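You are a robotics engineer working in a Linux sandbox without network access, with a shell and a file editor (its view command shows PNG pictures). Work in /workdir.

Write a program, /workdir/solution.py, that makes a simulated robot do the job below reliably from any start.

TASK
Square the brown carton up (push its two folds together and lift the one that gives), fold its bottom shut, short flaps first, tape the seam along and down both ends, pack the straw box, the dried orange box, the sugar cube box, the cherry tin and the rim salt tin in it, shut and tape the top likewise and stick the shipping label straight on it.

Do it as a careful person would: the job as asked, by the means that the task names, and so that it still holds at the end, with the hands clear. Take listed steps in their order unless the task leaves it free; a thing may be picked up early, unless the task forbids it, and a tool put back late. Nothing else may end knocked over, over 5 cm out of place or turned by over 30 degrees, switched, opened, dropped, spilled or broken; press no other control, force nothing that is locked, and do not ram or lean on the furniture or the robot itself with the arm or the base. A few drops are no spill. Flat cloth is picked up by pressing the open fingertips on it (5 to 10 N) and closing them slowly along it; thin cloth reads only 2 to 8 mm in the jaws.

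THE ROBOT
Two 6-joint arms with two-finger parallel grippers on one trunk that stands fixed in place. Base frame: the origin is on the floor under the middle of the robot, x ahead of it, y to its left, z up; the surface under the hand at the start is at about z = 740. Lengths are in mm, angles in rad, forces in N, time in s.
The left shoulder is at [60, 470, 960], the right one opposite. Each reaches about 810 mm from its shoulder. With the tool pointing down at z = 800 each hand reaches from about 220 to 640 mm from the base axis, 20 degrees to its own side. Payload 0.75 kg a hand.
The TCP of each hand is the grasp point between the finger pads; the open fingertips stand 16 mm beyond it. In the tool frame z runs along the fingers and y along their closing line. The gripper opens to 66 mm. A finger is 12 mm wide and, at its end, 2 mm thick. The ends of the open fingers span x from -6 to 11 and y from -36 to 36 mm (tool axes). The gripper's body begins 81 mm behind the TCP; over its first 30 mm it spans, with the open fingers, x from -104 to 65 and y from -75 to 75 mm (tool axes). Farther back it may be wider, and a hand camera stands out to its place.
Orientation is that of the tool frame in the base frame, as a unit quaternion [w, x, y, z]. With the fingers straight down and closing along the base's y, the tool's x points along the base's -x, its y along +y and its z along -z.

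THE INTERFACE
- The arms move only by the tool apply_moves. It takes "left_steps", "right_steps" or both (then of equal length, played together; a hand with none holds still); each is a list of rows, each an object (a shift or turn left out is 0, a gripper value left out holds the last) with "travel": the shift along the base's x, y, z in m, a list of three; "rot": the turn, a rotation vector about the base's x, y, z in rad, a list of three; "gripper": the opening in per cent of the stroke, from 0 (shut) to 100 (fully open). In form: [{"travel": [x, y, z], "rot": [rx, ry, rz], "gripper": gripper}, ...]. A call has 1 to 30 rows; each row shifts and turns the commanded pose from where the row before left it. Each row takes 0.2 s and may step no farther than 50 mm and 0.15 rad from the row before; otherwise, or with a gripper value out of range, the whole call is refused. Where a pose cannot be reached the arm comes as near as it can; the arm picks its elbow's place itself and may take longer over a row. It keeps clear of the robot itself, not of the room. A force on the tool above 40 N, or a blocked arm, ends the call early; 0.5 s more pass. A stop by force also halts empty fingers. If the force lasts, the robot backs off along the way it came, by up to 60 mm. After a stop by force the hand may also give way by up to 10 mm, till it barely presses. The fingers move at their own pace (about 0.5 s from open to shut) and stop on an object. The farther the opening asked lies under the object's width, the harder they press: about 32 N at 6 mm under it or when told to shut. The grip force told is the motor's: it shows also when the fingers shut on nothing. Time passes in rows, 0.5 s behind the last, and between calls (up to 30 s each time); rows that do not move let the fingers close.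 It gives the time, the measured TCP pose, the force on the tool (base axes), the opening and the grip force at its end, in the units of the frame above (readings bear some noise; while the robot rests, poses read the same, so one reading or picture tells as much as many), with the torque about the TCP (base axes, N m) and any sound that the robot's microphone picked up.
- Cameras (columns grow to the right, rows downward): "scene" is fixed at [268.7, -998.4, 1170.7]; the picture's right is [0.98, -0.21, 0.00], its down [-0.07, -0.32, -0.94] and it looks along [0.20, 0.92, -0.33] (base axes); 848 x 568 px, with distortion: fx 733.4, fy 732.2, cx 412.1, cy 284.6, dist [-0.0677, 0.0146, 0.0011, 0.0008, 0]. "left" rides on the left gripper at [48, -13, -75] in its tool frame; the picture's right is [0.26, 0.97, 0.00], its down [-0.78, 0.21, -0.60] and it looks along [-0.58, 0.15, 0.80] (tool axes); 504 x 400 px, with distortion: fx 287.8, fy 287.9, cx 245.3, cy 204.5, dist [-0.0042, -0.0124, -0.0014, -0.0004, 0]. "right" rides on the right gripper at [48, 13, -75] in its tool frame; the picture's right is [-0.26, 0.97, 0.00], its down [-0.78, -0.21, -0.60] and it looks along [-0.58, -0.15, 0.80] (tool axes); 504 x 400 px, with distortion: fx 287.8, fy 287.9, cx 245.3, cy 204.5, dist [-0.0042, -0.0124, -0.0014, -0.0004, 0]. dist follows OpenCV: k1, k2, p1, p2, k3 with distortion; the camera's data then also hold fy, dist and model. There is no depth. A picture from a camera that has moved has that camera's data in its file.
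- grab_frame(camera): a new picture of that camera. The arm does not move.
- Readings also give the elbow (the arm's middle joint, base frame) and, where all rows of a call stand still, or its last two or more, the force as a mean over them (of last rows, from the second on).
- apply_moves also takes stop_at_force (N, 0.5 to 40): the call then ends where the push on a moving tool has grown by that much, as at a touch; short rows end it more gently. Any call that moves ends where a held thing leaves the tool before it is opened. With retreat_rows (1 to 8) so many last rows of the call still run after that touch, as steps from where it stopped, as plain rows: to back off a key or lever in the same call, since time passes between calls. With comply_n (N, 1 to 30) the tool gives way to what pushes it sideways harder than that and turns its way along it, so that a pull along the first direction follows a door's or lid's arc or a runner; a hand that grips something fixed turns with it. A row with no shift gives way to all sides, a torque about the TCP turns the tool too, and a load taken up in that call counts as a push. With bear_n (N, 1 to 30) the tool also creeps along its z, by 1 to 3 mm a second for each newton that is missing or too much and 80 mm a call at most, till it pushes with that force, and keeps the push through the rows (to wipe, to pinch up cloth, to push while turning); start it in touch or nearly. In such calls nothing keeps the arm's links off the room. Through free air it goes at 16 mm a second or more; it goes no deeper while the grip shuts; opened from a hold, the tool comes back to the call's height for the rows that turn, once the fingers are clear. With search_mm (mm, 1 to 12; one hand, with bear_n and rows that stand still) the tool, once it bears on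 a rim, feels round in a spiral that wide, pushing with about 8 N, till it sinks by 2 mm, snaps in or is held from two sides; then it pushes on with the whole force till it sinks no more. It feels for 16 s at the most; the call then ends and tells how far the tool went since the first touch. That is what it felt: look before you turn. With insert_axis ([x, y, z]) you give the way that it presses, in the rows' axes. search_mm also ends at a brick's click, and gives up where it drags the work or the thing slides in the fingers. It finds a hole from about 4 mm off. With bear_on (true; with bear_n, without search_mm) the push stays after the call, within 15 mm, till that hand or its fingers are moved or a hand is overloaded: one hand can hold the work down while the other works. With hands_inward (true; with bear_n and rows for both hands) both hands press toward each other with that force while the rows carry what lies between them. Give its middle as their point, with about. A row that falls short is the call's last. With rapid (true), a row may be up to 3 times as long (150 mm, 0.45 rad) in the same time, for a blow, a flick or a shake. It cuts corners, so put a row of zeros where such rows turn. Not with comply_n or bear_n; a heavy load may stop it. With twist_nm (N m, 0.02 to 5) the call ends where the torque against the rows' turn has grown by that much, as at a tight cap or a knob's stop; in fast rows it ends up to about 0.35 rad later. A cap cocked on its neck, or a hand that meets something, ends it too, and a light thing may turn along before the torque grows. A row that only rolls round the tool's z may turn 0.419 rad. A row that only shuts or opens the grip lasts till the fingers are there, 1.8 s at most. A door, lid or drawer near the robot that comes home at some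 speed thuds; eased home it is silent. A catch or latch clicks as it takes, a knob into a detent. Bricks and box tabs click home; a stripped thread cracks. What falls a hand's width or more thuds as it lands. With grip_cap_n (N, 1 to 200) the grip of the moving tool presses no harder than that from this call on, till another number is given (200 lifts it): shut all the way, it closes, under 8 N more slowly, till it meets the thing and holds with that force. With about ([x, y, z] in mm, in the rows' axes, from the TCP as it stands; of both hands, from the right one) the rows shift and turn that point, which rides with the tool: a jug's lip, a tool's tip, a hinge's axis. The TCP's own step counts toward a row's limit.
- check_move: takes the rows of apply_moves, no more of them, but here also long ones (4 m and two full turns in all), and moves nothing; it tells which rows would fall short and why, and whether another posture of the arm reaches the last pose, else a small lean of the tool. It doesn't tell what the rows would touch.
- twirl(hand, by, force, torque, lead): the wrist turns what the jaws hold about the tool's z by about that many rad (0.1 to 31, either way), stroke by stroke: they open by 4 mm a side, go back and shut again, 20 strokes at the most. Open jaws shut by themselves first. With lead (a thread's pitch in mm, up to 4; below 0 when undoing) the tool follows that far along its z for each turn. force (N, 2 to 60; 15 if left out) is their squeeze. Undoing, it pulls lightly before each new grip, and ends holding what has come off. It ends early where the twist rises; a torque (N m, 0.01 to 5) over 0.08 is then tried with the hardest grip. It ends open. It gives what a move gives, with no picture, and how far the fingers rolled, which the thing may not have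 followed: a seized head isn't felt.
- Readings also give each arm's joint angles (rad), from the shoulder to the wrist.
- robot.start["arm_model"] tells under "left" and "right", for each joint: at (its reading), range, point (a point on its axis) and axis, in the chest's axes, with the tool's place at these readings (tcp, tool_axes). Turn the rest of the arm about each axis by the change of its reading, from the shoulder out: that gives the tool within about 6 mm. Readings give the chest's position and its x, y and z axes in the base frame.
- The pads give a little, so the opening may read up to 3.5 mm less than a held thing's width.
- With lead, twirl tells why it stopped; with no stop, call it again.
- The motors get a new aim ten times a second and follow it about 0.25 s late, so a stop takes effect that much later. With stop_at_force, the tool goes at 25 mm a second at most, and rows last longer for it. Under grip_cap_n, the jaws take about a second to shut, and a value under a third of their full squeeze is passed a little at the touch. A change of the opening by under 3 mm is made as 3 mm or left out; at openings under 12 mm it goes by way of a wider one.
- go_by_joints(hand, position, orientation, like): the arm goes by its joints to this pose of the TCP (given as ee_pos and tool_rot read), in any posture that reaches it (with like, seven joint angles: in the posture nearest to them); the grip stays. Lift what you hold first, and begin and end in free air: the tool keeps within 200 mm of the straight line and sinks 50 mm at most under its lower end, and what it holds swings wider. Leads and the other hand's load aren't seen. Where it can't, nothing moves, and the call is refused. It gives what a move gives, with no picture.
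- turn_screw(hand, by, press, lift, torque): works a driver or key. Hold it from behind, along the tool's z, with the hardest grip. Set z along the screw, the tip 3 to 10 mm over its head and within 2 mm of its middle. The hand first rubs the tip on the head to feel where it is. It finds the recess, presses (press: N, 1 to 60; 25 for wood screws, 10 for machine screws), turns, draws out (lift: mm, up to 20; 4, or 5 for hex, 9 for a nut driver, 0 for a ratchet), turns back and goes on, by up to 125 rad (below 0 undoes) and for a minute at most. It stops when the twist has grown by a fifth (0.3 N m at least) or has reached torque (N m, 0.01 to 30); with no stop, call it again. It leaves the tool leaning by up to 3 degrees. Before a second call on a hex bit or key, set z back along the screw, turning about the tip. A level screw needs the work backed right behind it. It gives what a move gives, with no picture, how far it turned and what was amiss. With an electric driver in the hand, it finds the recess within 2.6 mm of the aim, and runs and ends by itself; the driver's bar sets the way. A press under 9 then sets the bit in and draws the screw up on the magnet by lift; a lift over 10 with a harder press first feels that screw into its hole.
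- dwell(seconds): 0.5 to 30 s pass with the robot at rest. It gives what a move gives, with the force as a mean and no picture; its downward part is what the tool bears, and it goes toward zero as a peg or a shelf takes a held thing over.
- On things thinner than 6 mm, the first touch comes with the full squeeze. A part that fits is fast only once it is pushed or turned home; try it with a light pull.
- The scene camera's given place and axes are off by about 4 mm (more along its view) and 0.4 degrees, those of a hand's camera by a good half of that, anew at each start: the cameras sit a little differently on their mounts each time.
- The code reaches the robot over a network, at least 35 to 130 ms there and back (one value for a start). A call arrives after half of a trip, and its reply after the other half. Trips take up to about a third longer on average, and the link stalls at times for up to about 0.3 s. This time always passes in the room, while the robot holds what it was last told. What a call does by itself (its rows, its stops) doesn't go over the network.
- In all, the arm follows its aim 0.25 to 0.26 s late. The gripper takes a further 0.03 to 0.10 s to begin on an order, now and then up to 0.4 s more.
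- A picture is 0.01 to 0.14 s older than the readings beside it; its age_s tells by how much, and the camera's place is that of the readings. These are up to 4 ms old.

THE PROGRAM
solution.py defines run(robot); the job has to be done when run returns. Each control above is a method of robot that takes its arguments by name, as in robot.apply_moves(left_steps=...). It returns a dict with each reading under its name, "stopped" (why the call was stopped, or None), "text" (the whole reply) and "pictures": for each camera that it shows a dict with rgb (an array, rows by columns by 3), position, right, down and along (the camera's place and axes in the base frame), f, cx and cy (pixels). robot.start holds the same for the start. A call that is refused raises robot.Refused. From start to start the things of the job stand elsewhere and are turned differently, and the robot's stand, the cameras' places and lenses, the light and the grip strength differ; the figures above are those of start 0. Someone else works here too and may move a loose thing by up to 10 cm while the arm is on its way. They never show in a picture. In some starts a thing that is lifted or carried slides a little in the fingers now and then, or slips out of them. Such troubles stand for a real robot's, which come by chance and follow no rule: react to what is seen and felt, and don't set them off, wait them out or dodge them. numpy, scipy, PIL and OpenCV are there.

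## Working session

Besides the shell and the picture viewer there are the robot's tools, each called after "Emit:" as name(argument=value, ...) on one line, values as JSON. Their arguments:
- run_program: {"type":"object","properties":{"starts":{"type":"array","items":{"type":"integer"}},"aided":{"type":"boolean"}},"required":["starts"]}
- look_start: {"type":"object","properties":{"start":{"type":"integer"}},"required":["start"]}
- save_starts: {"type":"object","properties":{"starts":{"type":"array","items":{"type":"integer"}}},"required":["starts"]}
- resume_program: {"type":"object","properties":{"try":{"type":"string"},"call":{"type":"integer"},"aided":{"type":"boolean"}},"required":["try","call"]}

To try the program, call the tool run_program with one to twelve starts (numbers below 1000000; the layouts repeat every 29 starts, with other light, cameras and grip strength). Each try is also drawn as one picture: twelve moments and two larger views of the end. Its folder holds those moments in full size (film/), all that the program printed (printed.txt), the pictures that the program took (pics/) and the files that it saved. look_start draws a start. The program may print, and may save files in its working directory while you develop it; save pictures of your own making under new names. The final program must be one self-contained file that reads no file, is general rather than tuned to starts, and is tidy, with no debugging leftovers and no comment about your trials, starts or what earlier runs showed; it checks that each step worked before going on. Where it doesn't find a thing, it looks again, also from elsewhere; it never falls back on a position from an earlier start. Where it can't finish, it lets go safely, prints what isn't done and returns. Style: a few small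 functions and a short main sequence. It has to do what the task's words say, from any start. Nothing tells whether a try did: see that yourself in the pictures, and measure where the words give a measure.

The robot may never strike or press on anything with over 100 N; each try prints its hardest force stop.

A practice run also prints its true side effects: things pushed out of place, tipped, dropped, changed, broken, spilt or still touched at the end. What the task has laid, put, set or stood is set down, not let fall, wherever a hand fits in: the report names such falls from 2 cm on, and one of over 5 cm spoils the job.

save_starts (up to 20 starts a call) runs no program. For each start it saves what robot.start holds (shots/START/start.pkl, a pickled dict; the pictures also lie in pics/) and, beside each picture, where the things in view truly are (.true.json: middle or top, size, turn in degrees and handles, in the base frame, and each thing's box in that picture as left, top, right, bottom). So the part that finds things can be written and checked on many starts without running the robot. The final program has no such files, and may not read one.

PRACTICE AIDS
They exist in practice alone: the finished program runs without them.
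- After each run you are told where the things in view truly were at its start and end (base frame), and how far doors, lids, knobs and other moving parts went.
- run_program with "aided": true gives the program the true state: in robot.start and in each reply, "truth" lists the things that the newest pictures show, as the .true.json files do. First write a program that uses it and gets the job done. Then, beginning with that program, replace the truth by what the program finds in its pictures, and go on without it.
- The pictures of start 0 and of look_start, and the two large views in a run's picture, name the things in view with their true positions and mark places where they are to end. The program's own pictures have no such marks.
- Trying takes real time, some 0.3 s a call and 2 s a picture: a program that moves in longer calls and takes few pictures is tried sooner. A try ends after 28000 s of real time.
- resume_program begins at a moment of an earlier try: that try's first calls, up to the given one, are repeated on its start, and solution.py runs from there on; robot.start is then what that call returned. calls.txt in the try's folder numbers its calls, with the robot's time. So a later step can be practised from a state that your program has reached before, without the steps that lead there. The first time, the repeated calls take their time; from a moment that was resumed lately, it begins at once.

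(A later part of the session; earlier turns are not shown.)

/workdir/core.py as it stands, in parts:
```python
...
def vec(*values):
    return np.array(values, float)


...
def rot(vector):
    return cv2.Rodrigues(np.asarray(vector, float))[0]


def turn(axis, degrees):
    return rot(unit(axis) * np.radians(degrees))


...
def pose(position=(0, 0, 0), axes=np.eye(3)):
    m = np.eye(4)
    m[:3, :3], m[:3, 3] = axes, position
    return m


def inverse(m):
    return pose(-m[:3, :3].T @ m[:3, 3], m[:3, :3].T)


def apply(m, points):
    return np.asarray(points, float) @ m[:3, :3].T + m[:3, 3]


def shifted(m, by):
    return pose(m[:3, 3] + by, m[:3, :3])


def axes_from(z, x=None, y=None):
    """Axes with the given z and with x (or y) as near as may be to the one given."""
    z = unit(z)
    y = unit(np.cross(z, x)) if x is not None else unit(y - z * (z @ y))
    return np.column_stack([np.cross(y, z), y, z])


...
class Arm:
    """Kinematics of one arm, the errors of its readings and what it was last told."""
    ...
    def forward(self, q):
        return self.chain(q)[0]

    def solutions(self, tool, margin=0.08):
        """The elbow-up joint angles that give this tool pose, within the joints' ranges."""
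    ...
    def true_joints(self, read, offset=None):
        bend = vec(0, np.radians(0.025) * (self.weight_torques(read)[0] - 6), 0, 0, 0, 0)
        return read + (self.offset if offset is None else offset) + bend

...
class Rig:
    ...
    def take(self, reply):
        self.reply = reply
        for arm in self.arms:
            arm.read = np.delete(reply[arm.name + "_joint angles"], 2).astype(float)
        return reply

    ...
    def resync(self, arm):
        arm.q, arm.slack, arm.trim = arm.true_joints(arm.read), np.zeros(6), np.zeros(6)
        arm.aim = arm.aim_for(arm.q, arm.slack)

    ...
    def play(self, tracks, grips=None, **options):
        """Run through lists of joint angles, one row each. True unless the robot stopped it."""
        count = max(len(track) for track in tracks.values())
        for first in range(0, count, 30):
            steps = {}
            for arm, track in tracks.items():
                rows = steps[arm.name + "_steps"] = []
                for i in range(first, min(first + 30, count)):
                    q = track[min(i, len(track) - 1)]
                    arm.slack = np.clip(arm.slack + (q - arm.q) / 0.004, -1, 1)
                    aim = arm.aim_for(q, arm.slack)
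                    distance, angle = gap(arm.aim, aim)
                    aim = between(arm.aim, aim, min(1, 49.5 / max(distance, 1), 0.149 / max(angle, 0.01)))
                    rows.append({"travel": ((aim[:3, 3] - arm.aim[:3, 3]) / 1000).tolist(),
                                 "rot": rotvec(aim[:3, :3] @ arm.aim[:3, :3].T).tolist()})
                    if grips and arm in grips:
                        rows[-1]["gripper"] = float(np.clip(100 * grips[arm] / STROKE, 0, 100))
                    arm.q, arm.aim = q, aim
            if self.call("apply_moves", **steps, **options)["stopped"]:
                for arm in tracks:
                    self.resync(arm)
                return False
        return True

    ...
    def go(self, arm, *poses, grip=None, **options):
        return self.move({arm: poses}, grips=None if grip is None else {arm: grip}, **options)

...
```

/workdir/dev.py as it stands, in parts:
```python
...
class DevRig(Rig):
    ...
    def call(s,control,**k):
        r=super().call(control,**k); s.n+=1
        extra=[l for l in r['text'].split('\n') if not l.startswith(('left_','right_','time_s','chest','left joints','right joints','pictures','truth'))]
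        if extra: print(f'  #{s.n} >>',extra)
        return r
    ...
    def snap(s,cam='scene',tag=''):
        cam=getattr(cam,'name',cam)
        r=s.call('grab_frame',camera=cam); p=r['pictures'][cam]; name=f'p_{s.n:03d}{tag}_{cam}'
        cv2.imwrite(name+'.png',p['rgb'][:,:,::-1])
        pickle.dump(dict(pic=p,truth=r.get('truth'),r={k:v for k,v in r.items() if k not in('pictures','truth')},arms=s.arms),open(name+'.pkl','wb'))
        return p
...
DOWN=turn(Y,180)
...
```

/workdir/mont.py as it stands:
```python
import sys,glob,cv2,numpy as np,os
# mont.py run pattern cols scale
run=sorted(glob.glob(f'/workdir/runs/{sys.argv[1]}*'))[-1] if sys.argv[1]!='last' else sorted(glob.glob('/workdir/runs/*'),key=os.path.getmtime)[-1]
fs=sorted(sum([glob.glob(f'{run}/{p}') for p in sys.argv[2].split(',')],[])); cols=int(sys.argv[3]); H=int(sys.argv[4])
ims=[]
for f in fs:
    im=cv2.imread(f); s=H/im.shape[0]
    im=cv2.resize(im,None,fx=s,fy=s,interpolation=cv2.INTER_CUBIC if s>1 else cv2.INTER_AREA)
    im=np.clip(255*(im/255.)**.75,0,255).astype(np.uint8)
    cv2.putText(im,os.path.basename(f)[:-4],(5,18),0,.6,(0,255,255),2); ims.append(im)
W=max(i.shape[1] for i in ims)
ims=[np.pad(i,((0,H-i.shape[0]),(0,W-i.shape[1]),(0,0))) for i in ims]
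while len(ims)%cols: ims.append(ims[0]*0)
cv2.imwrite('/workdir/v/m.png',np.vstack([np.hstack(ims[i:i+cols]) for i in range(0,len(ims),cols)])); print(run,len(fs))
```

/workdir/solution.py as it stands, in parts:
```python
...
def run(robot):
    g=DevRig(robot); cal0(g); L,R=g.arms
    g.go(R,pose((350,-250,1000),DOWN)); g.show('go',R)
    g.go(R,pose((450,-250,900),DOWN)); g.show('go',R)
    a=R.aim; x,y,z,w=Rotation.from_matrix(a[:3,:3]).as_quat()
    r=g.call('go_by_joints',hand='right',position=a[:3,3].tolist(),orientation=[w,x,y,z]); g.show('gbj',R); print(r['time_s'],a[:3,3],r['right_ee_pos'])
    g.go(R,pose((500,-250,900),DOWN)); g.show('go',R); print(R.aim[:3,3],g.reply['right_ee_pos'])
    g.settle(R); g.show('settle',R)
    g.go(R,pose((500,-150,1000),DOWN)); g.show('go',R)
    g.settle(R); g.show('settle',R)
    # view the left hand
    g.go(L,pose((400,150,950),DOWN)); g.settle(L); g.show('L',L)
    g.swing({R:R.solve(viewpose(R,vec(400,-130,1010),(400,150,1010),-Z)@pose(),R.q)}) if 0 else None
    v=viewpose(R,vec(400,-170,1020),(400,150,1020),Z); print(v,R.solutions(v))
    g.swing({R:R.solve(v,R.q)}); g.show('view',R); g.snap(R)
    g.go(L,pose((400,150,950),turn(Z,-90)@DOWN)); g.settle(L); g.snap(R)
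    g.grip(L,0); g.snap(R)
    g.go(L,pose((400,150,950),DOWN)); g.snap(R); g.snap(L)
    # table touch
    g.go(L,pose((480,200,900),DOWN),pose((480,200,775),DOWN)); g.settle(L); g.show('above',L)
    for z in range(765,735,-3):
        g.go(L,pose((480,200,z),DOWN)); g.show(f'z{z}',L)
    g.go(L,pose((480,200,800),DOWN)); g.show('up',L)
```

Emit:
run_program(starts=[0], aided=true)

```text
start 0: the program crashed; ended at 16 s after 9 calls; force stops 0; side effects: none; picture: runs/008_start0/film.png
truly, at the start (base frame, mm): brown carton middle [475.0, 35.0, 742.0], turned -90.0 degrees; straw box middle [310.0, 156.0, 753.0], turned -89.0 degrees; brown carton inside top [430.0, 35.0, 828.0], turned -90.0 degrees; dried orange box middle [402.0, 339.0, 757.0], turned -90.0 degrees; sugar cube box middle [507.0, 465.0, 755.0], turned -127.0 degrees; cherry tin middle [587.0, 300.0, 760.0], turned 159.0 degrees; rim salt tin middle [646.0, 207.0, 754.0], turned -94.0 degrees; shipping label middle [565.0, -505.0, 815.0], turned -90.0 degrees; brown carton left bottom flap middle [385.0, 70.0, 749.0], turned to 0.0 degrees (shut 90.0, open 0.0); brown carton left wall middle [475.0, 70.0, 749.0], turned to 2.0 degrees (shut 90.0, open 0.0); brown carton front bottom flap middle [381.0, 35.0, 742.0], turned to 0.0 degrees (shut 90.0, open 0.0); brown carton back bottom flap middle [381.0, -135.0, 752.0], turned to 0.0 degrees (shut 90.0, open 0.0); brown carton right bottom flap middle [385.0, -170.0, 745.0], turned to -0.0 degrees (shut 90.0, open 0.0); brown carton left top flap middle [565.0, 70.0, 749.0], turned to 0.0 degrees (shut 90.0, open 0.0); brown carton back wall middle [475.0, -135.0, 752.0], turned to 178.0 degrees (shut 90.0,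 open 0.0); brown carton front top flap middle [569.0, 35.0, 742.0], turned to 0.0 degrees (shut 90.0, open 0.0)
truly, at the end (base frame, mm): brown carton middle [475.0, 35.0, 742.0], turned -90.0 degrees; straw box middle [310.0, 156.0, 753.0], turned -89.0 degrees; brown carton inside top [430.0, 35.0, 828.0], turned -90.0 degrees; dried orange box middle [402.0, 339.0, 757.0], turned -90.0 degrees; sugar cube box middle [507.0, 465.0, 755.0], turned -127.0 degrees; cherry tin middle [587.0, 300.0, 760.0], turned 159.0 degrees; rim salt tin middle [646.0, 207.0, 754.0], turned -94.0 degrees; shipping label middle [565.0, -505.0, 815.0], turned -90.0 degrees; brown carton left bottom flap middle [385.0, 70.0, 749.0], turned to 0.0 degrees (shut 90.0, open 0.0); brown carton left wall middle [475.0, 70.0, 749.0], turned to 2.0 degrees (shut 90.0, open 0.0); brown carton front bottom flap middle [381.0, 35.0, 742.0], turned to 0.0 degrees (shut 90.0, open 0.0); brown carton back bottom flap middle [381.0, -135.0, 752.0], turned to 0.0 degrees (shut 90.0, open 0.0); brown carton left top flap middle [565.0, 70.0, 749.0], turned to 0.0 degrees (shut 90.0, open 0.0); brown carton back wall middle [475.0, -135.0, 752.0], turned to 178.0 degrees (shut 90.0, open 0.0); brown carton right bottom flap middle [385.0, -170.0, 745.0], turned to -0.0 degrees (shut 90.0, open 0.0); brown carton right wall middle [475.0, -170.0, 745.0], turned to 2.0 degrees (shut 90.0, open 0.0)
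truly, parts that move: brown carton left bottom flap turns from 90 (shut) to 0 (open) degrees: 0 at the start, 0 to 0 on the way, 0 at the end; brown carton left wall turns from 90 (shut) to 0 (open) degrees: 2 at the start, 2 to 2 on the way, 2 at the end; brown carton front bottom flap turns from 90 (shut) to 0 (open) degrees: 0 at the start, 0 to 0 on the way, 0 at the end; brown carton back bottom flap turns from 90 (shut) to 0 (open) degrees: 0 at the start, 0 to 0 on the way, 0 at the end; brown carton right bottom flap turns from 90 (shut) to 0 (open) degrees: -0 at the start, -0 to -0 on the way, -0 at the end; brown carton left top flap turns from 90 (shut) to 0 (open) degrees: 0 at the start, 0 to 0 on the way, 0 at the end; brown carton back wall turns from 90 (shut) to 0 (open) degrees: 178 at the start, 178 to 178 on the way, 178 at the end; brown carton front top flap turns from 90 (shut) to 0 (open) degrees: 0 at the start, 0 to 0 on the way, 0 at the end
#1 go r p[ 352 -250  996] e[ 1.9  0.2 -3.9] er[-0.4  0.1  0.1] F[8 7 2] w65.9 q[0.6 0.  1.7 0.  1.4 0.6]
#2 go r p[ 451 -249  897] e[ 0.6  0.9 -3.3] er[-0.3  0.2  0.4] F[-10  -4   0] w65.9 q[0.5 0.4 1.6 0.1 1.2 0.5]
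#3 gbj r p[ 452 -249  896] e[ 1.8  1.1 -4. ] er[-0.2  0.1  0.3] F[-4 -2 -3] w65.9 q[0.5 0.4 1.6 0.1 1.2 0.5]
5.0 [ 452.85 -251.07  907.13] [449.0, -252.2, 896.8]
#4 go r p[ 499 -250  901] e[-1.4 -0.1  0.9] er[-0.   0.3 -0. ] F[-11  -4  -1] w65.9 q[0.4 0.5 1.3 0.1 1.3 0.4]
[ 501.08 -252.98  908.46] [496.3, -254.0, 901.7]
#5 settle r p[ 500 -250  900] e[ 0.2 -0.4 -0.2] er[-0.   0.3  0. ] F[-12  -5   0] w65.9 q[0.4 0.5 1.3 0.1 1.3 0.4]
#6 go r p[ 500 -150 1000] e[-0.   0.4 -0.1] er[ 0.3  0.  -0. ] F[-16 -11  -6] w65.9 q[0.6 0.8 0.6 0.1 1.8 0.6]
#6 settle r p[ 500 -150 1000] e[-0.   0.4 -0.1] er[ 0.3  0.  -0. ] F[-16 -11  -6] w65.9 q[0.6 0.8 0.6 0.1 1.8 0.6]
#7 L l p[400 150 949] e[ 0.4 -0.5 -0.9] er[0.1 0.3 0.1] F[-9  8 -3] w65.9 q[0.7 0.4 1.4 0.  1.4 0.8]
[[   0.26   -0.97   -0.    400.18]
 [  -0.58   -0.15    0.8   -80.15]
 [  -0.78   -0.21   -0.6  1015.09]
 [   0.      0.      0.      1.  ]] [array([ 0.59,  0.24,  1.68,  1.02,  0.89, -1.78]), array([ 0.59,  0.24,  1.68, -2.12, -0.89,  1.36])]
#8 view r p[ 402  -81 1014] e[ 1.7 -1.3 -1.2] er[-0.4 -0.5 -0.2] F[9 7 0] w65.9 q[ 0.6  0.2  1.7  1.1  0.9 -1.8]
Traceback (most recent call last):
  File "solution.py", line 17, in run
    g.swing({R:R.solve(v,R.q)}); g.show('view',R); g.snap(R)
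                                                   ~~~~~~^^^
  File "/workdir/dev.py", line 23, in snap
    r=s.call('grab_frame',camera=cam); p=r['pictures'][cam]; name=f'p_{s.n:03d}{tag}_{cam}'
  File "/workdir/dev.py", line 13, in call
    r=super().call(control,**k); s.n+=1
  File "/workdir/core.py", line 187, in call
    return self.take(getattr(self.robot, control)(**arguments))
           ~~~~~~~~~^^^^^^^^^^^^^^^^^^^^^^^^^^^^^^^^^^^^^^^^^^^
  File "/workdir/dev.py", line 11, in take
    return super().take(r)
           ~~~~~~~~~~~~^^^
  File "/workdir/core.py", line 183, in take
    arm.read = np.delete(reply[arm.name + "_joint angles"], 2).astype(float)
                         ~~~~~^^^^^^^^^^^^^^^^^^^^^^^^^^^^
KeyError: 'left_joint angles'
```

```bash
cd /workdir; python3 - <<'E'
s=open('core.py').read()
s=s.replace('''        self.reply = reply
        for arm in self.arms:
            arm.read = np.delete(reply[arm.name + "_joint angles"], 2).astype(float)
''','''        if "left_ee_pos" in reply:
            self.reply = reply
            for arm in self.arms:
                arm.read = np.delete(reply[arm.name + "_joint angles"], 2).astype(float)
''')
open('core.py','w').write(s)
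s=open('dev.py').read()
s=s.replace("r={k:v for k,v in r.items() if k not in('pictures','truth')},arms","r={k:v for k,v in s.reply.items() if k not in('pictures','truth')},arms")
s=s.replace("if extra: print","if extra and control!='grab_frame': print")
open('dev.py','w').write(s)
s=open('solution.py').read()
a=s.index("    g.go(R,pose((350"); b=s.index("    # view the left")
s=s[:a]+"    g.go(R,pose((400,-150,1000),DOWN))\n"+s[b:]
s=s.replace("; print(v,R.solutions(v))","")
open('solution.py','w').write(s)
E
```

```text
(no output)
```

Emit:
run_program(starts=[0], aided=true)

```text
start 0: the program ran to its end; ended at 41 s after 32 calls; force stops 1, the hardest at 40 N; side effects: none; picture: runs/009_start0/film.png
truly, at the start (base frame, mm): brown carton middle [475.0, 35.0, 742.0], turned -90.0 degrees; straw box middle [310.0, 156.0, 753.0], turned -89.0 degrees; brown carton inside top [430.0, 35.0, 828.0], turned -90.0 degrees; dried orange box middle [402.0, 339.0, 757.0], turned -90.0 degrees; sugar cube box middle [507.0, 465.0, 755.0], turned -127.0 degrees; cherry tin middle [587.0, 300.0, 760.0], turned 159.0 degrees; rim salt tin middle [646.0, 207.0, 754.0], turned -94.0 degrees; shipping label middle [565.0, -505.0, 815.0], turned -90.0 degrees; brown carton left bottom flap middle [385.0, 70.0, 749.0], turned to 0.0 degrees (shut 90.0, open 0.0); brown carton left wall middle [475.0, 70.0, 749.0], turned to 2.0 degrees (shut 90.0, open 0.0); brown carton front bottom flap middle [381.0, 35.0, 742.0], turned to 0.0 degrees (shut 90.0, open 0.0); brown carton back bottom flap middle [381.0, -135.0, 752.0], turned to 0.0 degrees (shut 90.0, open 0.0); brown carton right bottom flap middle [385.0, -170.0, 745.0], turned to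 -0.0 degrees (shut 90.0, open 0.0); brown carton left top flap middle [565.0, 70.0, 749.0], turned to 0.0 degrees (shut 90.0, open 0.0); brown carton back wall middle [475.0, -135.0, 752.0], turned to 178.0 degrees (shut 90.0, open 0.0); brown carton front top flap middle [569.0, 35.0, 742.0], turned to 0.0 degrees (shut 90.0, open 0.0)
truly, at the end (base frame, mm): brown carton middle [475.0, 35.0, 742.0], turned -90.0 degrees; straw box middle [310.0, 156.0, 753.0], turned -89.0 degrees; brown carton inside top [430.0, 35.0, 828.0], turned -90.0 degrees; dried orange box middle [402.0, 339.0, 757.0], turned -90.0 degrees; sugar cube box middle [507.0, 465.0, 755.0], turned -127.0 degrees; cherry tin middle [587.0, 300.0, 760.0], turned 159.0 degrees; rim salt tin middle [646.0, 207.0, 754.0], turned -94.0 degrees; shipping label middle [565.0, -505.0, 815.0], turned -90.0 degrees; brown carton left wall middle [475.0, 70.0, 749.0], turned to 2.0 degrees (shut 90.0, open 0.0); brown carton left top flap middle [565.0, 70.0, 749.0], turned to 0.0 degrees (shut 90.0, open 0.0); brown carton left bottom flap middle [385.0, 70.0, 749.0], turned to 0.0 degrees (shut 90.0, open 0.0); brown carton front top flap middle [569.0, 35.0, 742.0], turned to 0.0 degrees (shut 90.0, open 0.0); brown carton front bottom flap middle [381.0, 35.0, 742.0], turned to 0.0 degrees (shut 90.0, open 0.0); brown carton back bottom flap middle [381.0, -135.0, 752.0], turned to 0.0 degrees (shut 90.0, open 0.0); brown carton back wall middle [475.0, -135.0, 752.0], turned to 178.0 degrees (shut 90.0, open 0.0); brown carton right bottom flap middle [385.0, -170.0, 745.0], turned to -0.0 degrees (shut 90.0, open 0.0)
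truly, parts that move: brown carton left bottom flap turns from 90 (shut) to 0 (open) degrees: 0 at the start, 0 to 0 on the way, 0 at the end; brown carton left wall turns from 90 (shut) to 0 (open) degrees: 2 at the start, 2 to 2 on the way, 2 at the end; brown carton front bottom flap turns from 90 (shut) to 0 (open) degrees: 0 at the start, 0 to 0 on the way, 0 at the end; brown carton back bottom flap turns from 90 (shut) to 0 (open) degrees: 0 at the start, 0 to 0 on the way, 0 at the end; brown carton right bottom flap turns from 90 (shut) to 0 (open) degrees: -0 at the start, -0 to -0 on the way, -0 at the end; brown carton left top flap turns from 90 (shut) to 0 (open) degrees: 0 at the start, 0 to 0 on the way, 0 at the end; brown carton back wall turns from 90 (shut) to 0 (open) degrees: 178 at the start, 178 to 178 on the way, 178 at the end; brown carton front top flap turns from 90 (shut) to 0 (open) degrees: 0 at the start, 0 to 0 on the way, 0 at the end
#5 L l p[400 149 950] e[ 0.4 -1.2 -0.3] er[0.1 0.1 0.1] F[-1  0  1] w65.9 q[0.7 0.4 1.4 0.  1.4 0.8]
#6 view r p[ 401  -81 1013] e[ 0.9 -0.4 -2.4] er[-0.2 -0.6 -0.1] F[9 7 0] w65.9 q[ 0.6  0.2  1.7  1.1  0.9 -1.8]
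#21 above l p[480 200 773] e[-0.3  0.3 -1.5] er[ 0.1  0.1 -0.1] F[-9  6  2] w0.0 q[0.6 0.8 1.4 0.  1.  0.6]
#22 z765 l p[479 201 764] e[-1.   0.8 -0.5] er[ 0.2  0.3 -0.2] F[-6  4  3] w0.0 q[0.6 0.8 1.4 0.  1.  0.6]
#23 z762 l p[479 201 762] e[-0.7  0.6 -0. ] er[ 0.2  0.2 -0.2] F[-7  4  3] w0.0 q[0.6 0.8 1.4 0.  1.  0.6]
#24 z759 l p[480 200 760] e[-0.1  0.2  1. ] er[ 0.1  0.1 -0.2] F[-5  5  4] w0.0 q[0.6 0.8 1.4 0.  1.  0.6]
#25 z756 l p[480 200 755] e[-0.4  0.4 -0.5] er[ 0.2  0.2 -0.2] F[-8  4  4] w0.0 q[0.6 0.8 1.4 0.  1.  0.6]
#26 z753 l p[480 200 755] e[0.2 0.  2. ] er[ 0.1  0.1 -0.2] F[-13   8   8] w0.0 q[0.6 0.8 1.4 0.  1.  0.6]
#27 z750 l p[480 200 754] e[0.  0.1 4.5] er[ 0.1  0.2 -0.2] F[-13  10  11] w0.0 q[0.6 0.8 1.4 0.  1.  0.6]
#28 z747 l p[480 200 755] e[ 0.3 -0.1  7.7] er[ 0.1  0.1 -0.2] F[-15   9  15] w0.0 q[0.6 0.8 1.4 0.  1.  0.6]
#29 z744 l p[480 200 754] e[-0.1  0.2 10.2] er[ 0.2  0.3 -0.2] F[-22  16  21] w0.0 q[0.6 0.8 1.4 0.  1.  0.6]
  #30 >> ['stops so far: 1, the hardest at 40 N', 'stopped in row 1 (left hand): the force on the tool passed its limit at 40 N (the readings are from after the stop); the commanded pose is now the measured one']
#30 z741 l p[481 199 754] e[0. 0. 0.] er[0. 0. 0.] F[ 4 -3  0] w0.0 q[0.6 0.8 1.4 0.  1.  0.6]
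  #31 >> ['stops so far: 1, the hardest at 40 N']
#31 z738 l p[482 198 755] e[ 1.6 -2.1 17.2] er[-0.2 -0.3 -0.4] F[-7  4 35] w0.4 q[0.6 0.8 1.4 0.  1.  0.6]
  #32 >> ['stops so far: 1, the hardest at 40 N']
#32 up l p[479 202 797] e[-0.8  1.6 -2.7] er[ 0.2  0.4 -0.1] F[ 0  0 -6] w0.0 q[0.6 0.7 1.4 0.  1.1 0.6]
```

```bash
cd /workdir; python3 mont.py last 'p_*.png' 3 400
```

```text
/workdir/runs/009_start0 5
```

View /workdir/v/m.png

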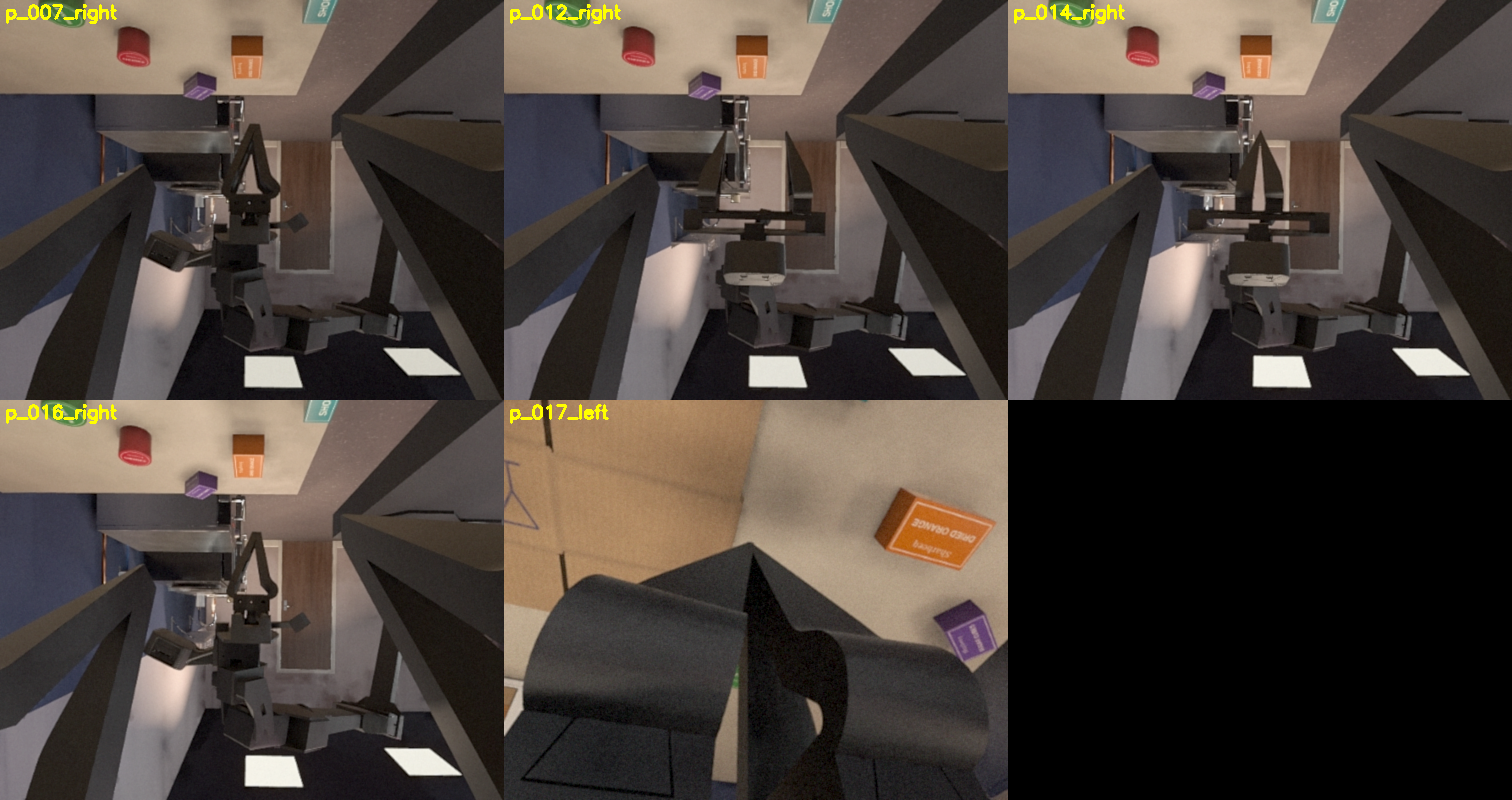

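```bash
cd /workdir; cat >> core.py <<'E'


# ---------------------------------------------------------------- pictures

class View:
    """A picture, with the true place of the camera that took it."""

    def __init__(self, picture, arm=None):
        self.rgb, self.arm = picture["rgb"], arm
        self.matrix = np.array([[picture["f"], 0, picture["cx"]], [0, picture["fy"], picture["cy"]], [0, 0, 1]])
        self.dist = np.array(picture["dist"], float)
        self.pose = pose(picture["position"], axes_from(picture["along"], x=picture["right"]))
        if arm:
            self.read = arm.read
            self.on_hand = inverse(arm.forward(arm.read)) @ self.pose
            self.pose = self.placed(arm.offset, arm.mount)
        smooth = cv2.GaussianBlur(self.rgb.astype(np.float32), (0, 0), 0.7) + 4
        red, green, blue = np.log(smooth).transpose(2, 0, 1)
        self.warm, self.green, self.bright = red - blue, green - (red + blue) / 2, smooth.max(2)

    def placed(self, offset, mount):
        tool = self.arm.forward(self.arm.true_joints(self.read, offset))
        return tool @ pose(self.on_hand[:3, 3] + mount[:3], rot(mount[3:]) @ self.on_hand[:3, :3])

    def project(self, points, camera=None):
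        camera = self.pose if camera is None else camera
        c = (np.asarray(points, float) - camera[:3, 3]) @ camera[:3, :3]
        depth = np.maximum(c[..., 2], 5)
        x, y = c[..., 0] / depth, c[..., 1] / depth
        k1, k2, p1, p2, k3 = self.dist
        r2 = np.minimum(x * x + y * y, 1.6)
        scale = 1 + r2 * (k1 + r2 * (k2 + r2 * k3))
        u = x * scale + 2 * p1 * x * y + p2 * (r2 + 2 * x * x)
        v = y * scale + p1 * (r2 + 2 * y * y) + 2 * p2 * x * y
        return np.stack([u, v], -1) * self.matrix[[0, 1], [0, 1]] + self.matrix[:2, 2]

    def sample(self, image, points, outside=0):
        uv = self.project(points)
        return map_coordinates(image, [uv[..., 1], uv[..., 0]], order=1, cval=outside)

    def on_level(self, pixels, z):
        flat = cv2.undistortPoints(np.asarray(pixels, float).reshape(-1, 1, 2), self.matrix, self.dist).reshape(-1, 2)
        rays = np.c_[flat, np.ones(len(flat))] @ self.pose[:3, :3].T
        return self.pose[:3, 3] + rays * ((z - self.pose[2, 3]) / rays[:, 2:])
E
cat >> dev.py <<'E'
def load(f):
    d=pickle.load(open(f,'rb')); cam=f.split('_')[-1][:-4]
    arm={'left':d['arms'][0],'right':d['arms'][1]}.get(cam); v=View(d['pic'],arm); v.d=d; return v
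def ortho(v,frame,ur,vr,s=3,grid=20,gamma=.55):
    """picture of the xy plane of frame; x to the right, y up"""
    u=np.arange(ur[0],ur[1],1/s); w=np.arange(vr[1],vr[0],-1/s); U,V=np.meshgrid(u,w)
    uv=v.project(apply(frame,np.stack([U,V,0*U],-1))).astype(np.float32)
    im=cv2.remap(v.rgb[:,:,::-1],uv[...,0],uv[...,1],cv2.INTER_CUBIC); im=np.clip(255*(im/255.)**gamma,0,255).astype(np.uint8); o=im.copy()
    for a in range(int(np.ceil(ur[0]/grid))*grid,ur[1],grid):
        c=int((a-ur[0])*s); cv2.line(o,(c,0),(c,9999),(0,255,0),1); cv2.putText(im,str(a),(c+2,12),0,.4,(0,255,255),1)
    for a in range(int(np.ceil(vr[0]/grid))*grid,vr[1],grid):
        c=int((vr[1]-a)*s); cv2.line(o,(0,c),(9999,c),(0,255,0),1); cv2.putText(im,str(a),(2,c-2),0,.4,(0,255,255),1)
    return cv2.addWeighted(im,.75,o,.25,0)
E
python3 - <<'E'
s=open('core.py').read()
s=s.replace('''                for arm in tracks:
                    self.resync(arm)
                return False''','''                for arm in tracks:
                    self.resync(arm)
                    arm.aim = arm.forward(arm.read)
                return False''')
open('core.py','w').write(s)
from dev import *
r='runs/009_start0/'; ims=[]
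for f,ax in [('p_016',0),('p_012',1),('p_014',1)]:
    v=load(r+f+'_right.pkl'); t=v.d['arms'][0].tool
    fr=t@pose((0,0,0),np.column_stack([[X,Y][ax],-Z,np.cross([X,Y][ax],-Z)]))
    ims.append(ortho(v,fr,(-115,85) if ax==0 else (-85,85),(-25,220),3))
cv2.imwrite('v/a.png',np.hstack(ims))
E
```

```text
(no output)
```

View /workdir/v/a.png

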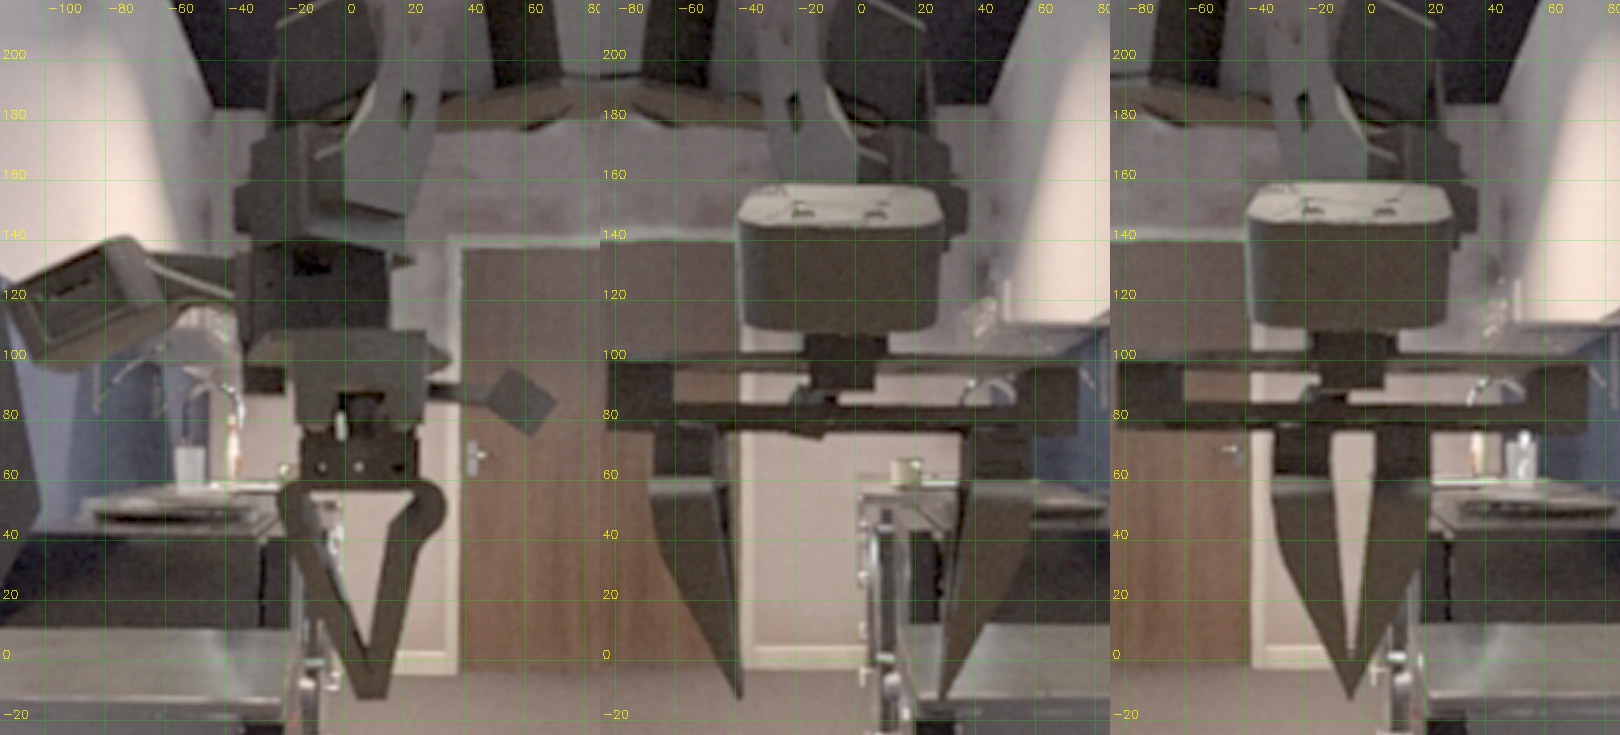

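```bash
cd /workdir
cat >> core.py <<'E'


# ---------------------------------------------------------------- fitting shapes to pictures

CUBE = np.array([[i, j, k] for i in (-0.5, 0.5) for j in (-0.5, 0.5) for k in (-0.5, 0.5)])


def block(centre, size, axes=np.eye(3)):
    return np.asarray(centre, float) + (CUBE * size) @ axes.T


def ramp(image, low, high):
    return np.clip((image - low) / (high - low), 0, 1)


def hulls(view, parts, camera=None):
    """The picture of convex parts: their corners' pixels, the order round each, and the mask of all."""
    pixels = view.project(parts, camera)
    rings = [cv2.convexHull(p.astype(np.float32), returnPoints=False)[:, 0] for p in pixels]
    mask = np.zeros(view.bright.shape, np.uint8)
    for p, ring in zip(pixels, rings):
        cv2.fillConvexPoly(mask, np.round(p[ring] * 8).astype(np.int32), 1, shift=3)
    return pixels, rings, cv2.morphologyEx(mask, cv2.MORPH_CLOSE, np.ones((5, 5), np.uint8))


def spots(parts, marks):
    """Points on edges, each given as part, corner, next corner and share of the way."""
    part, first, second = marks[:, :3].astype(int).T
    return parts[part, first] * (1 - marks[:, 3:]) + parts[part, second] * marks[:, 3:]


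def outline(view, parts, camera=None, spacing=6):
    """Marks along the parts' common outline, with their pixels and outward normals."""
    pixels, rings, mask = hulls(view, parts, camera)
    marks, normals = [(0, 0, 0, 0)], [(0, 0)]
    for part, (p, ring) in enumerate(zip(pixels, rings)):
        for i, j in zip(ring, np.roll(ring, -1)):
            edge = p[j] - p[i]
            length = np.linalg.norm(edge)
            if 0.5 * spacing < length < 2000:
                normal = vec(edge[1], -edge[0]) / length
                count = max(1, int(length / spacing))
                marks += [(part, i, j, (k + 0.5) / count) for k in range(count)]
                normals += [normal * np.sign(normal @ (p[i] - p.mean(0)))] * count
    marks, normals = np.array(marks, float)[1:], np.array(normals, float)[1:]
    at = view.project(spots(parts, marks), camera)
    beyond = at + 2 * normals
    keep = map_coordinates(mask, [beyond[:, 1], beyond[:, 0]], order=0, cval=1) == 0
    return marks[keep], at[keep], normals[keep]


def find_steps(inside, outside, at, normals, reach):
    """Along each normal, the pixel where 'inside' gives way to 'outside', and whether there is one."""
    along = np.arange(-reach - 3, reach + 3.1, 0.5)
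    line = at[:, None] + normals[:, None] * along[None, :, None]
    ins, outs = (map_coordinates(image, [line[..., 1], line[..., 0]], order=1) for image in (inside, outside))
    ins, outs = (np.lib.stride_tricks.sliding_window_view(a, 13, axis=1) for a in (ins, outs))
    score = ins[..., :5].mean(2) * outs[..., 8:].mean(2)
    best = np.argmax(score * (1 - 0.2 * np.abs(along[6:-6]) / reach), 1)
    rows = np.arange(len(at))
    share = ins[rows, best] / (ins[rows, best] + outs[rows, best] + 1e-3)
    return score[rows, best] > 0.5, at + normals * (along[best + 6] + (share.sum(1) - 6.5) / 2)[:, None]
E
cat > fing.py <<'E'
from dev import *
V=[]
for i in range(29):
    s=pickle.load(open(f'shots/{i}/start.pkl','rb'))
    for n,sd in(('left',1),('right',-1)):
        a=Arm(n,sd); a.read=np.delete(s[n+'_joint angles'],2); v=View(s['pictures'][n],a); v.sd=sd; v.w=s[n+'_grip_width']; V.append(v)
print(V[0].on_hand[:3,3],V[1].on_hand[:3,3],np.std([v.on_hand[:3,3] for v in V[::2]],0))
def wedge(g,w):
    x0,x1,x2,x3,t1=g
    return np.array([[(x,s*(w/2+y),z) for z,xs,ys in((16,(x0,x1),(0,1.5)),(-6,(x2,x3),(1,t1))) for x in xs for y in ys] for s in(1,-1)])
g=vec(-2,10,-8,13,9); D=np.zeros((len(V),3))
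for reach in(18,10,5,3,3):
    data=[]
    for k,v in enumerate(V):
        P=wedge(g,66); cam=shifted(v.on_hand,D[k]); m,at,N=outline(v,P,cam,3)
        keep=spots(P,m)[:,2]>-4; m,at,N=m[keep],at[keep],N[keep]
        hi=np.median(v.bright[:150][v.bright[:150]>60]) if (v.bright[:150]>60).any() else 100
        o=ramp(v.bright,.35*hi,.8*hi); ok,q=find_steps(1-o,o,at,N,reach); data.append((m[ok],q[ok],N[ok]))
    def res(x):
        P=wedge(x[:5],66); d=x[5:].reshape(-1,3)
        return np.concatenate([((v.project(spots(P,m),shifted(v.on_hand,d[k]))-q)*N).sum(1) for k,(v,(m,q,N)) in enumerate(zip(V,data))]+[x[5:]*.3])
    r=least_squares(res,np.r_[g,D.ravel()],loss='soft_l1',max_nfev=8); g=r.x[:5]; D=r.x[5:].reshape(-1,3); print(g,np.sqrt(np.mean(r.fun**2)),np.mean([len(d[0]) for d in data]))
print(D[::2].mean(0),D[1::2].mean(0),D.std(0)); print(D[[0,1,6,7]])
ims=[]
for k in(0,1,6,7):
    v=V[k]; im=np.clip(255*(v.rgb[:,:,::-1]/255.)**.6,0,255).astype(np.uint8); im=cv2.resize(im,None,fx=2,fy=2)
    for p in v.project(spots(wedge(g,66),data[k][0]),shifted(v.on_hand,D[k])): cv2.circle(im,(int(p[0]*2+1),int(p[1]*2+1)),1,(0,255,0),-1)
    ims.append(im[180:460,140:860])
cv2.imwrite('v/a.png',np.vstack([np.hstack(ims[:2]),np.hstack(ims[2:])]))
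E
time python3 fing.py
```

```text
[ 47.93 -12.09 -74.48] [ 47.47  11.25 -74.88] [0.44 0.31 0.32]
[-1.21  8.64 -7.07 13.5   9.82] 2.0743040236623878 81.01724137931035
[-1.23  8.61 -6.96 12.97 11.52] 0.8441509692576602 81.24137931034483
[-1.23  8.62 -6.95 12.88 11.77] 0.585648602994365 84.32758620689656
[-1.24  8.62 -6.95 12.88 11.73] 0.5349845751667909 84.63793103448276
[-1.24  8.62 -6.95 12.88 11.73] 0.5372209563207605 84.60344827586206
[ 0.04  0.35 -0.71] [-0.05  0.2  -0.17] [2.15 1.56 2.45]
[[ 0.44  1.61 -0.48]
 [-1.96  1.67  3.79]
 [ 0.55 -0.99 -1.95]
 [-1.1  -0.66  1.61]]
real	0m20.205s
user	0m25.523s
sys	0m0.519s
```

View /workdir/v/a.png

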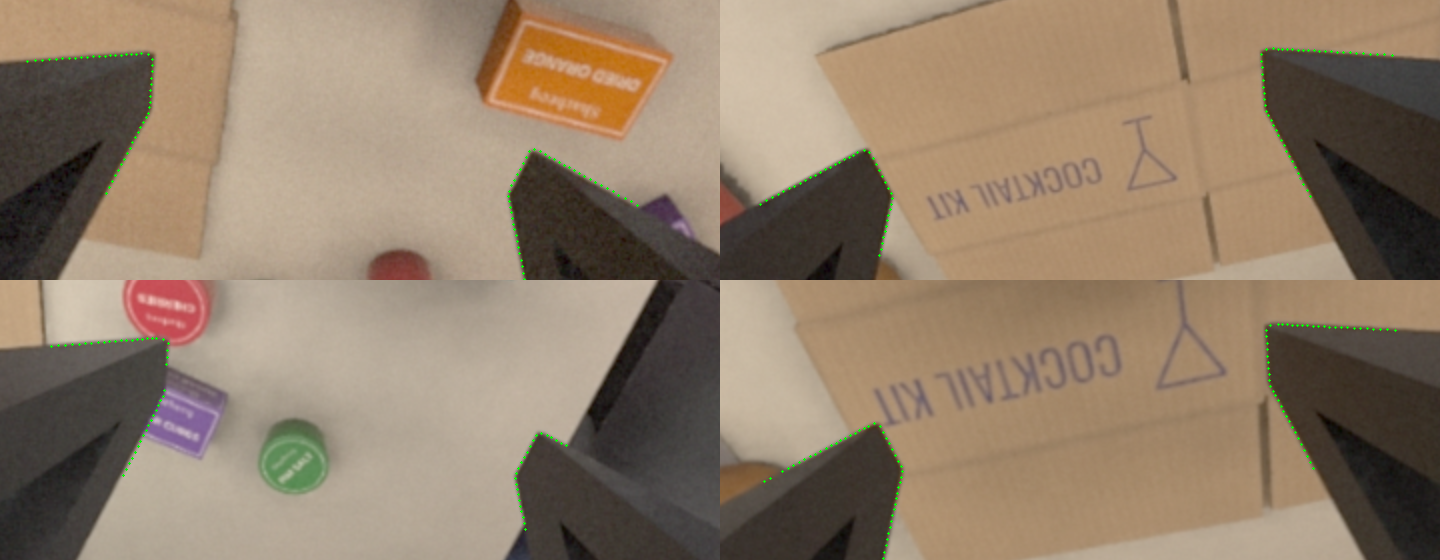

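```bash
cd /workdir; cat > cols.py <<'E'
from dev import *
import json,collections
S=collections.defaultdict(list)
def truth(i):
    d={}
    for c in['scene','left','right']:
        for t in json.load(open(f'shots/{i}/pics/000_{c}.true.json'))['things']: d[t['name']]=t
    return d
def views(i):
    s=pickle.load(open(f'shots/{i}/start.pkl','rb')); out=[View(s['pictures']['scene'])]
    for n,sd in(('left',1),('right',-1)):
        a=Arm(n,sd); a.read=np.delete(s[n+'_joint angles'],2); out.append(View(s['pictures'][n],a))
    return out
if __name__=='__main__':
  for i in range(29):
    d=truth(i); row=[]
    for k,v in enumerate(views(i)):
        P=np.stack(np.meshgrid(np.arange(300,650,6.),np.arange(-450,500,6.),[740.]),-1).reshape(-1,3)
        w,g,b=[v.sample(im,P) for im in(v.warm,v.green,v.bright)]; ok=b>.45*np.percentile(b[b>0],90)
        hist,e=np.histogram(w[ok],np.arange(-.3,1.6,.02)); hs=np.convolve(hist,[1,2,3,2,1],'same'); pk=[j for j in range(1,len(hs)-1) if hs[j]>=hs[j-1] and hs[j]>hs[j+1] and hs[j]>.2*hs.max()]
        row.append(' '.join(f'{e[j]+.01:.2f}({np.median(g[ok&(abs(w-e[j])<.05)]):.2f},{np.median(b[ok&(abs(w-e[j])<.05)]):.0f})' for j in pk))
        tw=e[pk[0]]+.01; tg=np.median(g[ok&(abs(w-tw)<.05)]); tb=np.median(b[ok&(abs(w-tw)<.05)])
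        if k==0:
          for n,t in d.items():
            if 'size' in t and 'centre' in t and n.split()[0] in('straw','dried','sugar','cherry','rim','shipping'):
                c=np.array(t['centre']); Q=c+np.random.default_rng(0).uniform(-.3,.3,(200,3))*t['size']@turn(Z,t['yaw']).T
                S[n].append([np.median(v.sample(v.warm,Q))-tw,np.median(v.sample(v.green,Q))-tg,np.median(v.sample(v.bright,Q))/tb])
    if i%2 or i<9: print(i,' | '.join(row))
  for n,a in S.items(): print(n,np.percentile(a,[15,50,85],0).T.round(2).tolist())
E
python3 cols.py
```

```text
0 0.33(0.03,157) 0.67(0.04,145) | 0.39(0.02,149) 0.73(0.04,148) | 0.37(0.03,154) 0.73(0.05,140)
1 0.19(0.04,129) 0.53(0.05,119) | 0.17(0.02,127) 0.53(0.04,125) | 0.17(0.02,118) 0.55(0.03,103)
2 0.33(0.05,148) 0.69(0.07,135) | 0.33(0.03,125) 0.67(0.05,136) | 0.33(0.04,165) 0.69(0.06,143)
3 0.25(0.05,168) 0.59(0.06,148) | 0.29(0.03,149) 0.63(0.05,169) | 0.35(0.03,152) 0.71(0.05,126)
4 0.23(0.04,157) 0.59(0.06,145) | 0.17(0.04,123) | 0.27(0.05,144) 0.63(0.07,126)
5 0.19(0.02,148) 0.57(0.04,136) | 0.17(0.01,126) 0.51(0.03,134) | 0.21(0.02,146) 0.57(0.03,133)
6 0.33(0.05,117) 0.67(0.07,109) | 0.31(0.04,135) 0.65(0.06,123) | 0.29(0.05,161) 0.63(0.06,136)
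7 0.79(-0.05,217) 1.15(-0.03,205) | 0.41(0.00,153) | 0.45(0.02,164) 0.81(0.03,146)
8 0.31(0.01,207) 0.63(0.04,204) | 0.17(0.03,123) 0.53(0.05,125) | 0.25(0.03,130) 0.59(0.05,116)
9 0.29(-0.01,179) 0.63(0.03,173) | 0.33(0.01,145) 0.69(0.03,144) | 0.23(0.01,192) 0.59(0.03,162)
11 0.17(0.00,130) 0.53(0.02,115) | 0.09(0.00,109) | 0.03(-0.02,120) 0.37(-0.01,102)
13 0.19(0.01,143) 0.53(0.03,144) | 0.21(0.01,131) 0.55(0.03,143) | 0.27(0.01,165) 0.63(0.03,145)
15 0.23(0.01,152) 0.57(0.03,146) | 0.23(0.00,127) 0.57(0.03,131) | 0.15(0.03,138) 0.51(0.05,123)
17 0.25(0.02,199) 0.59(0.05,190) | 0.31(0.02,127) 0.67(0.04,142) | 0.33(0.03,137) 0.69(0.04,115)
19 0.25(0.00,169) 0.59(0.02,159) | 0.23(0.01,131) 0.57(0.03,125) | 0.27(0.01,128) 0.63(0.03,108)
21 0.29(0.01,165) 0.65(0.03,154) | 0.35(0.00,142) 0.69(0.02,147) | 0.35(0.02,168) 0.71(0.03,146)
23 0.19(0.02,192) 0.53(0.05,174) | 0.27(0.03,118) | 0.19(0.03,154) 0.55(0.05,128)
25 0.23(0.04,135) 0.59(0.06,122) | 0.23(0.04,118) | 0.23(0.04,138) 0.59(0.05,120)
27 0.23(0.01,160) 0.57(0.03,157) | 0.19(-0.00,126) | -0.03(-0.03,168) 0.15(0.01,142)
straw box [[-0.74, -0.62, -0.45], [0.14, 0.2, 0.25], [0.38, 0.6, 0.76]]
dried orange box [[0.95, 1.14, 1.34], [-0.01, 0.03, 0.07], [0.67, 0.81, 0.96]]
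sugar cube box [[-0.39, -0.36, -0.26], [-0.5, -0.4, -0.34], [0.39, 0.49, 0.67]]
cherry tin [[0.87, 0.91, 1.0], [-0.57, -0.54, -0.47], [0.45, 0.52, 0.59]]
rim salt tin [[-0.12, -0.01, 0.05], [0.42, 0.46, 0.5], [0.32, 0.37, 0.58]]
shipping label [[-0.23, -0.18, -0.16], [-0.02, -0.02, -0.02], [1.17, 1.35, 1.48]]
```

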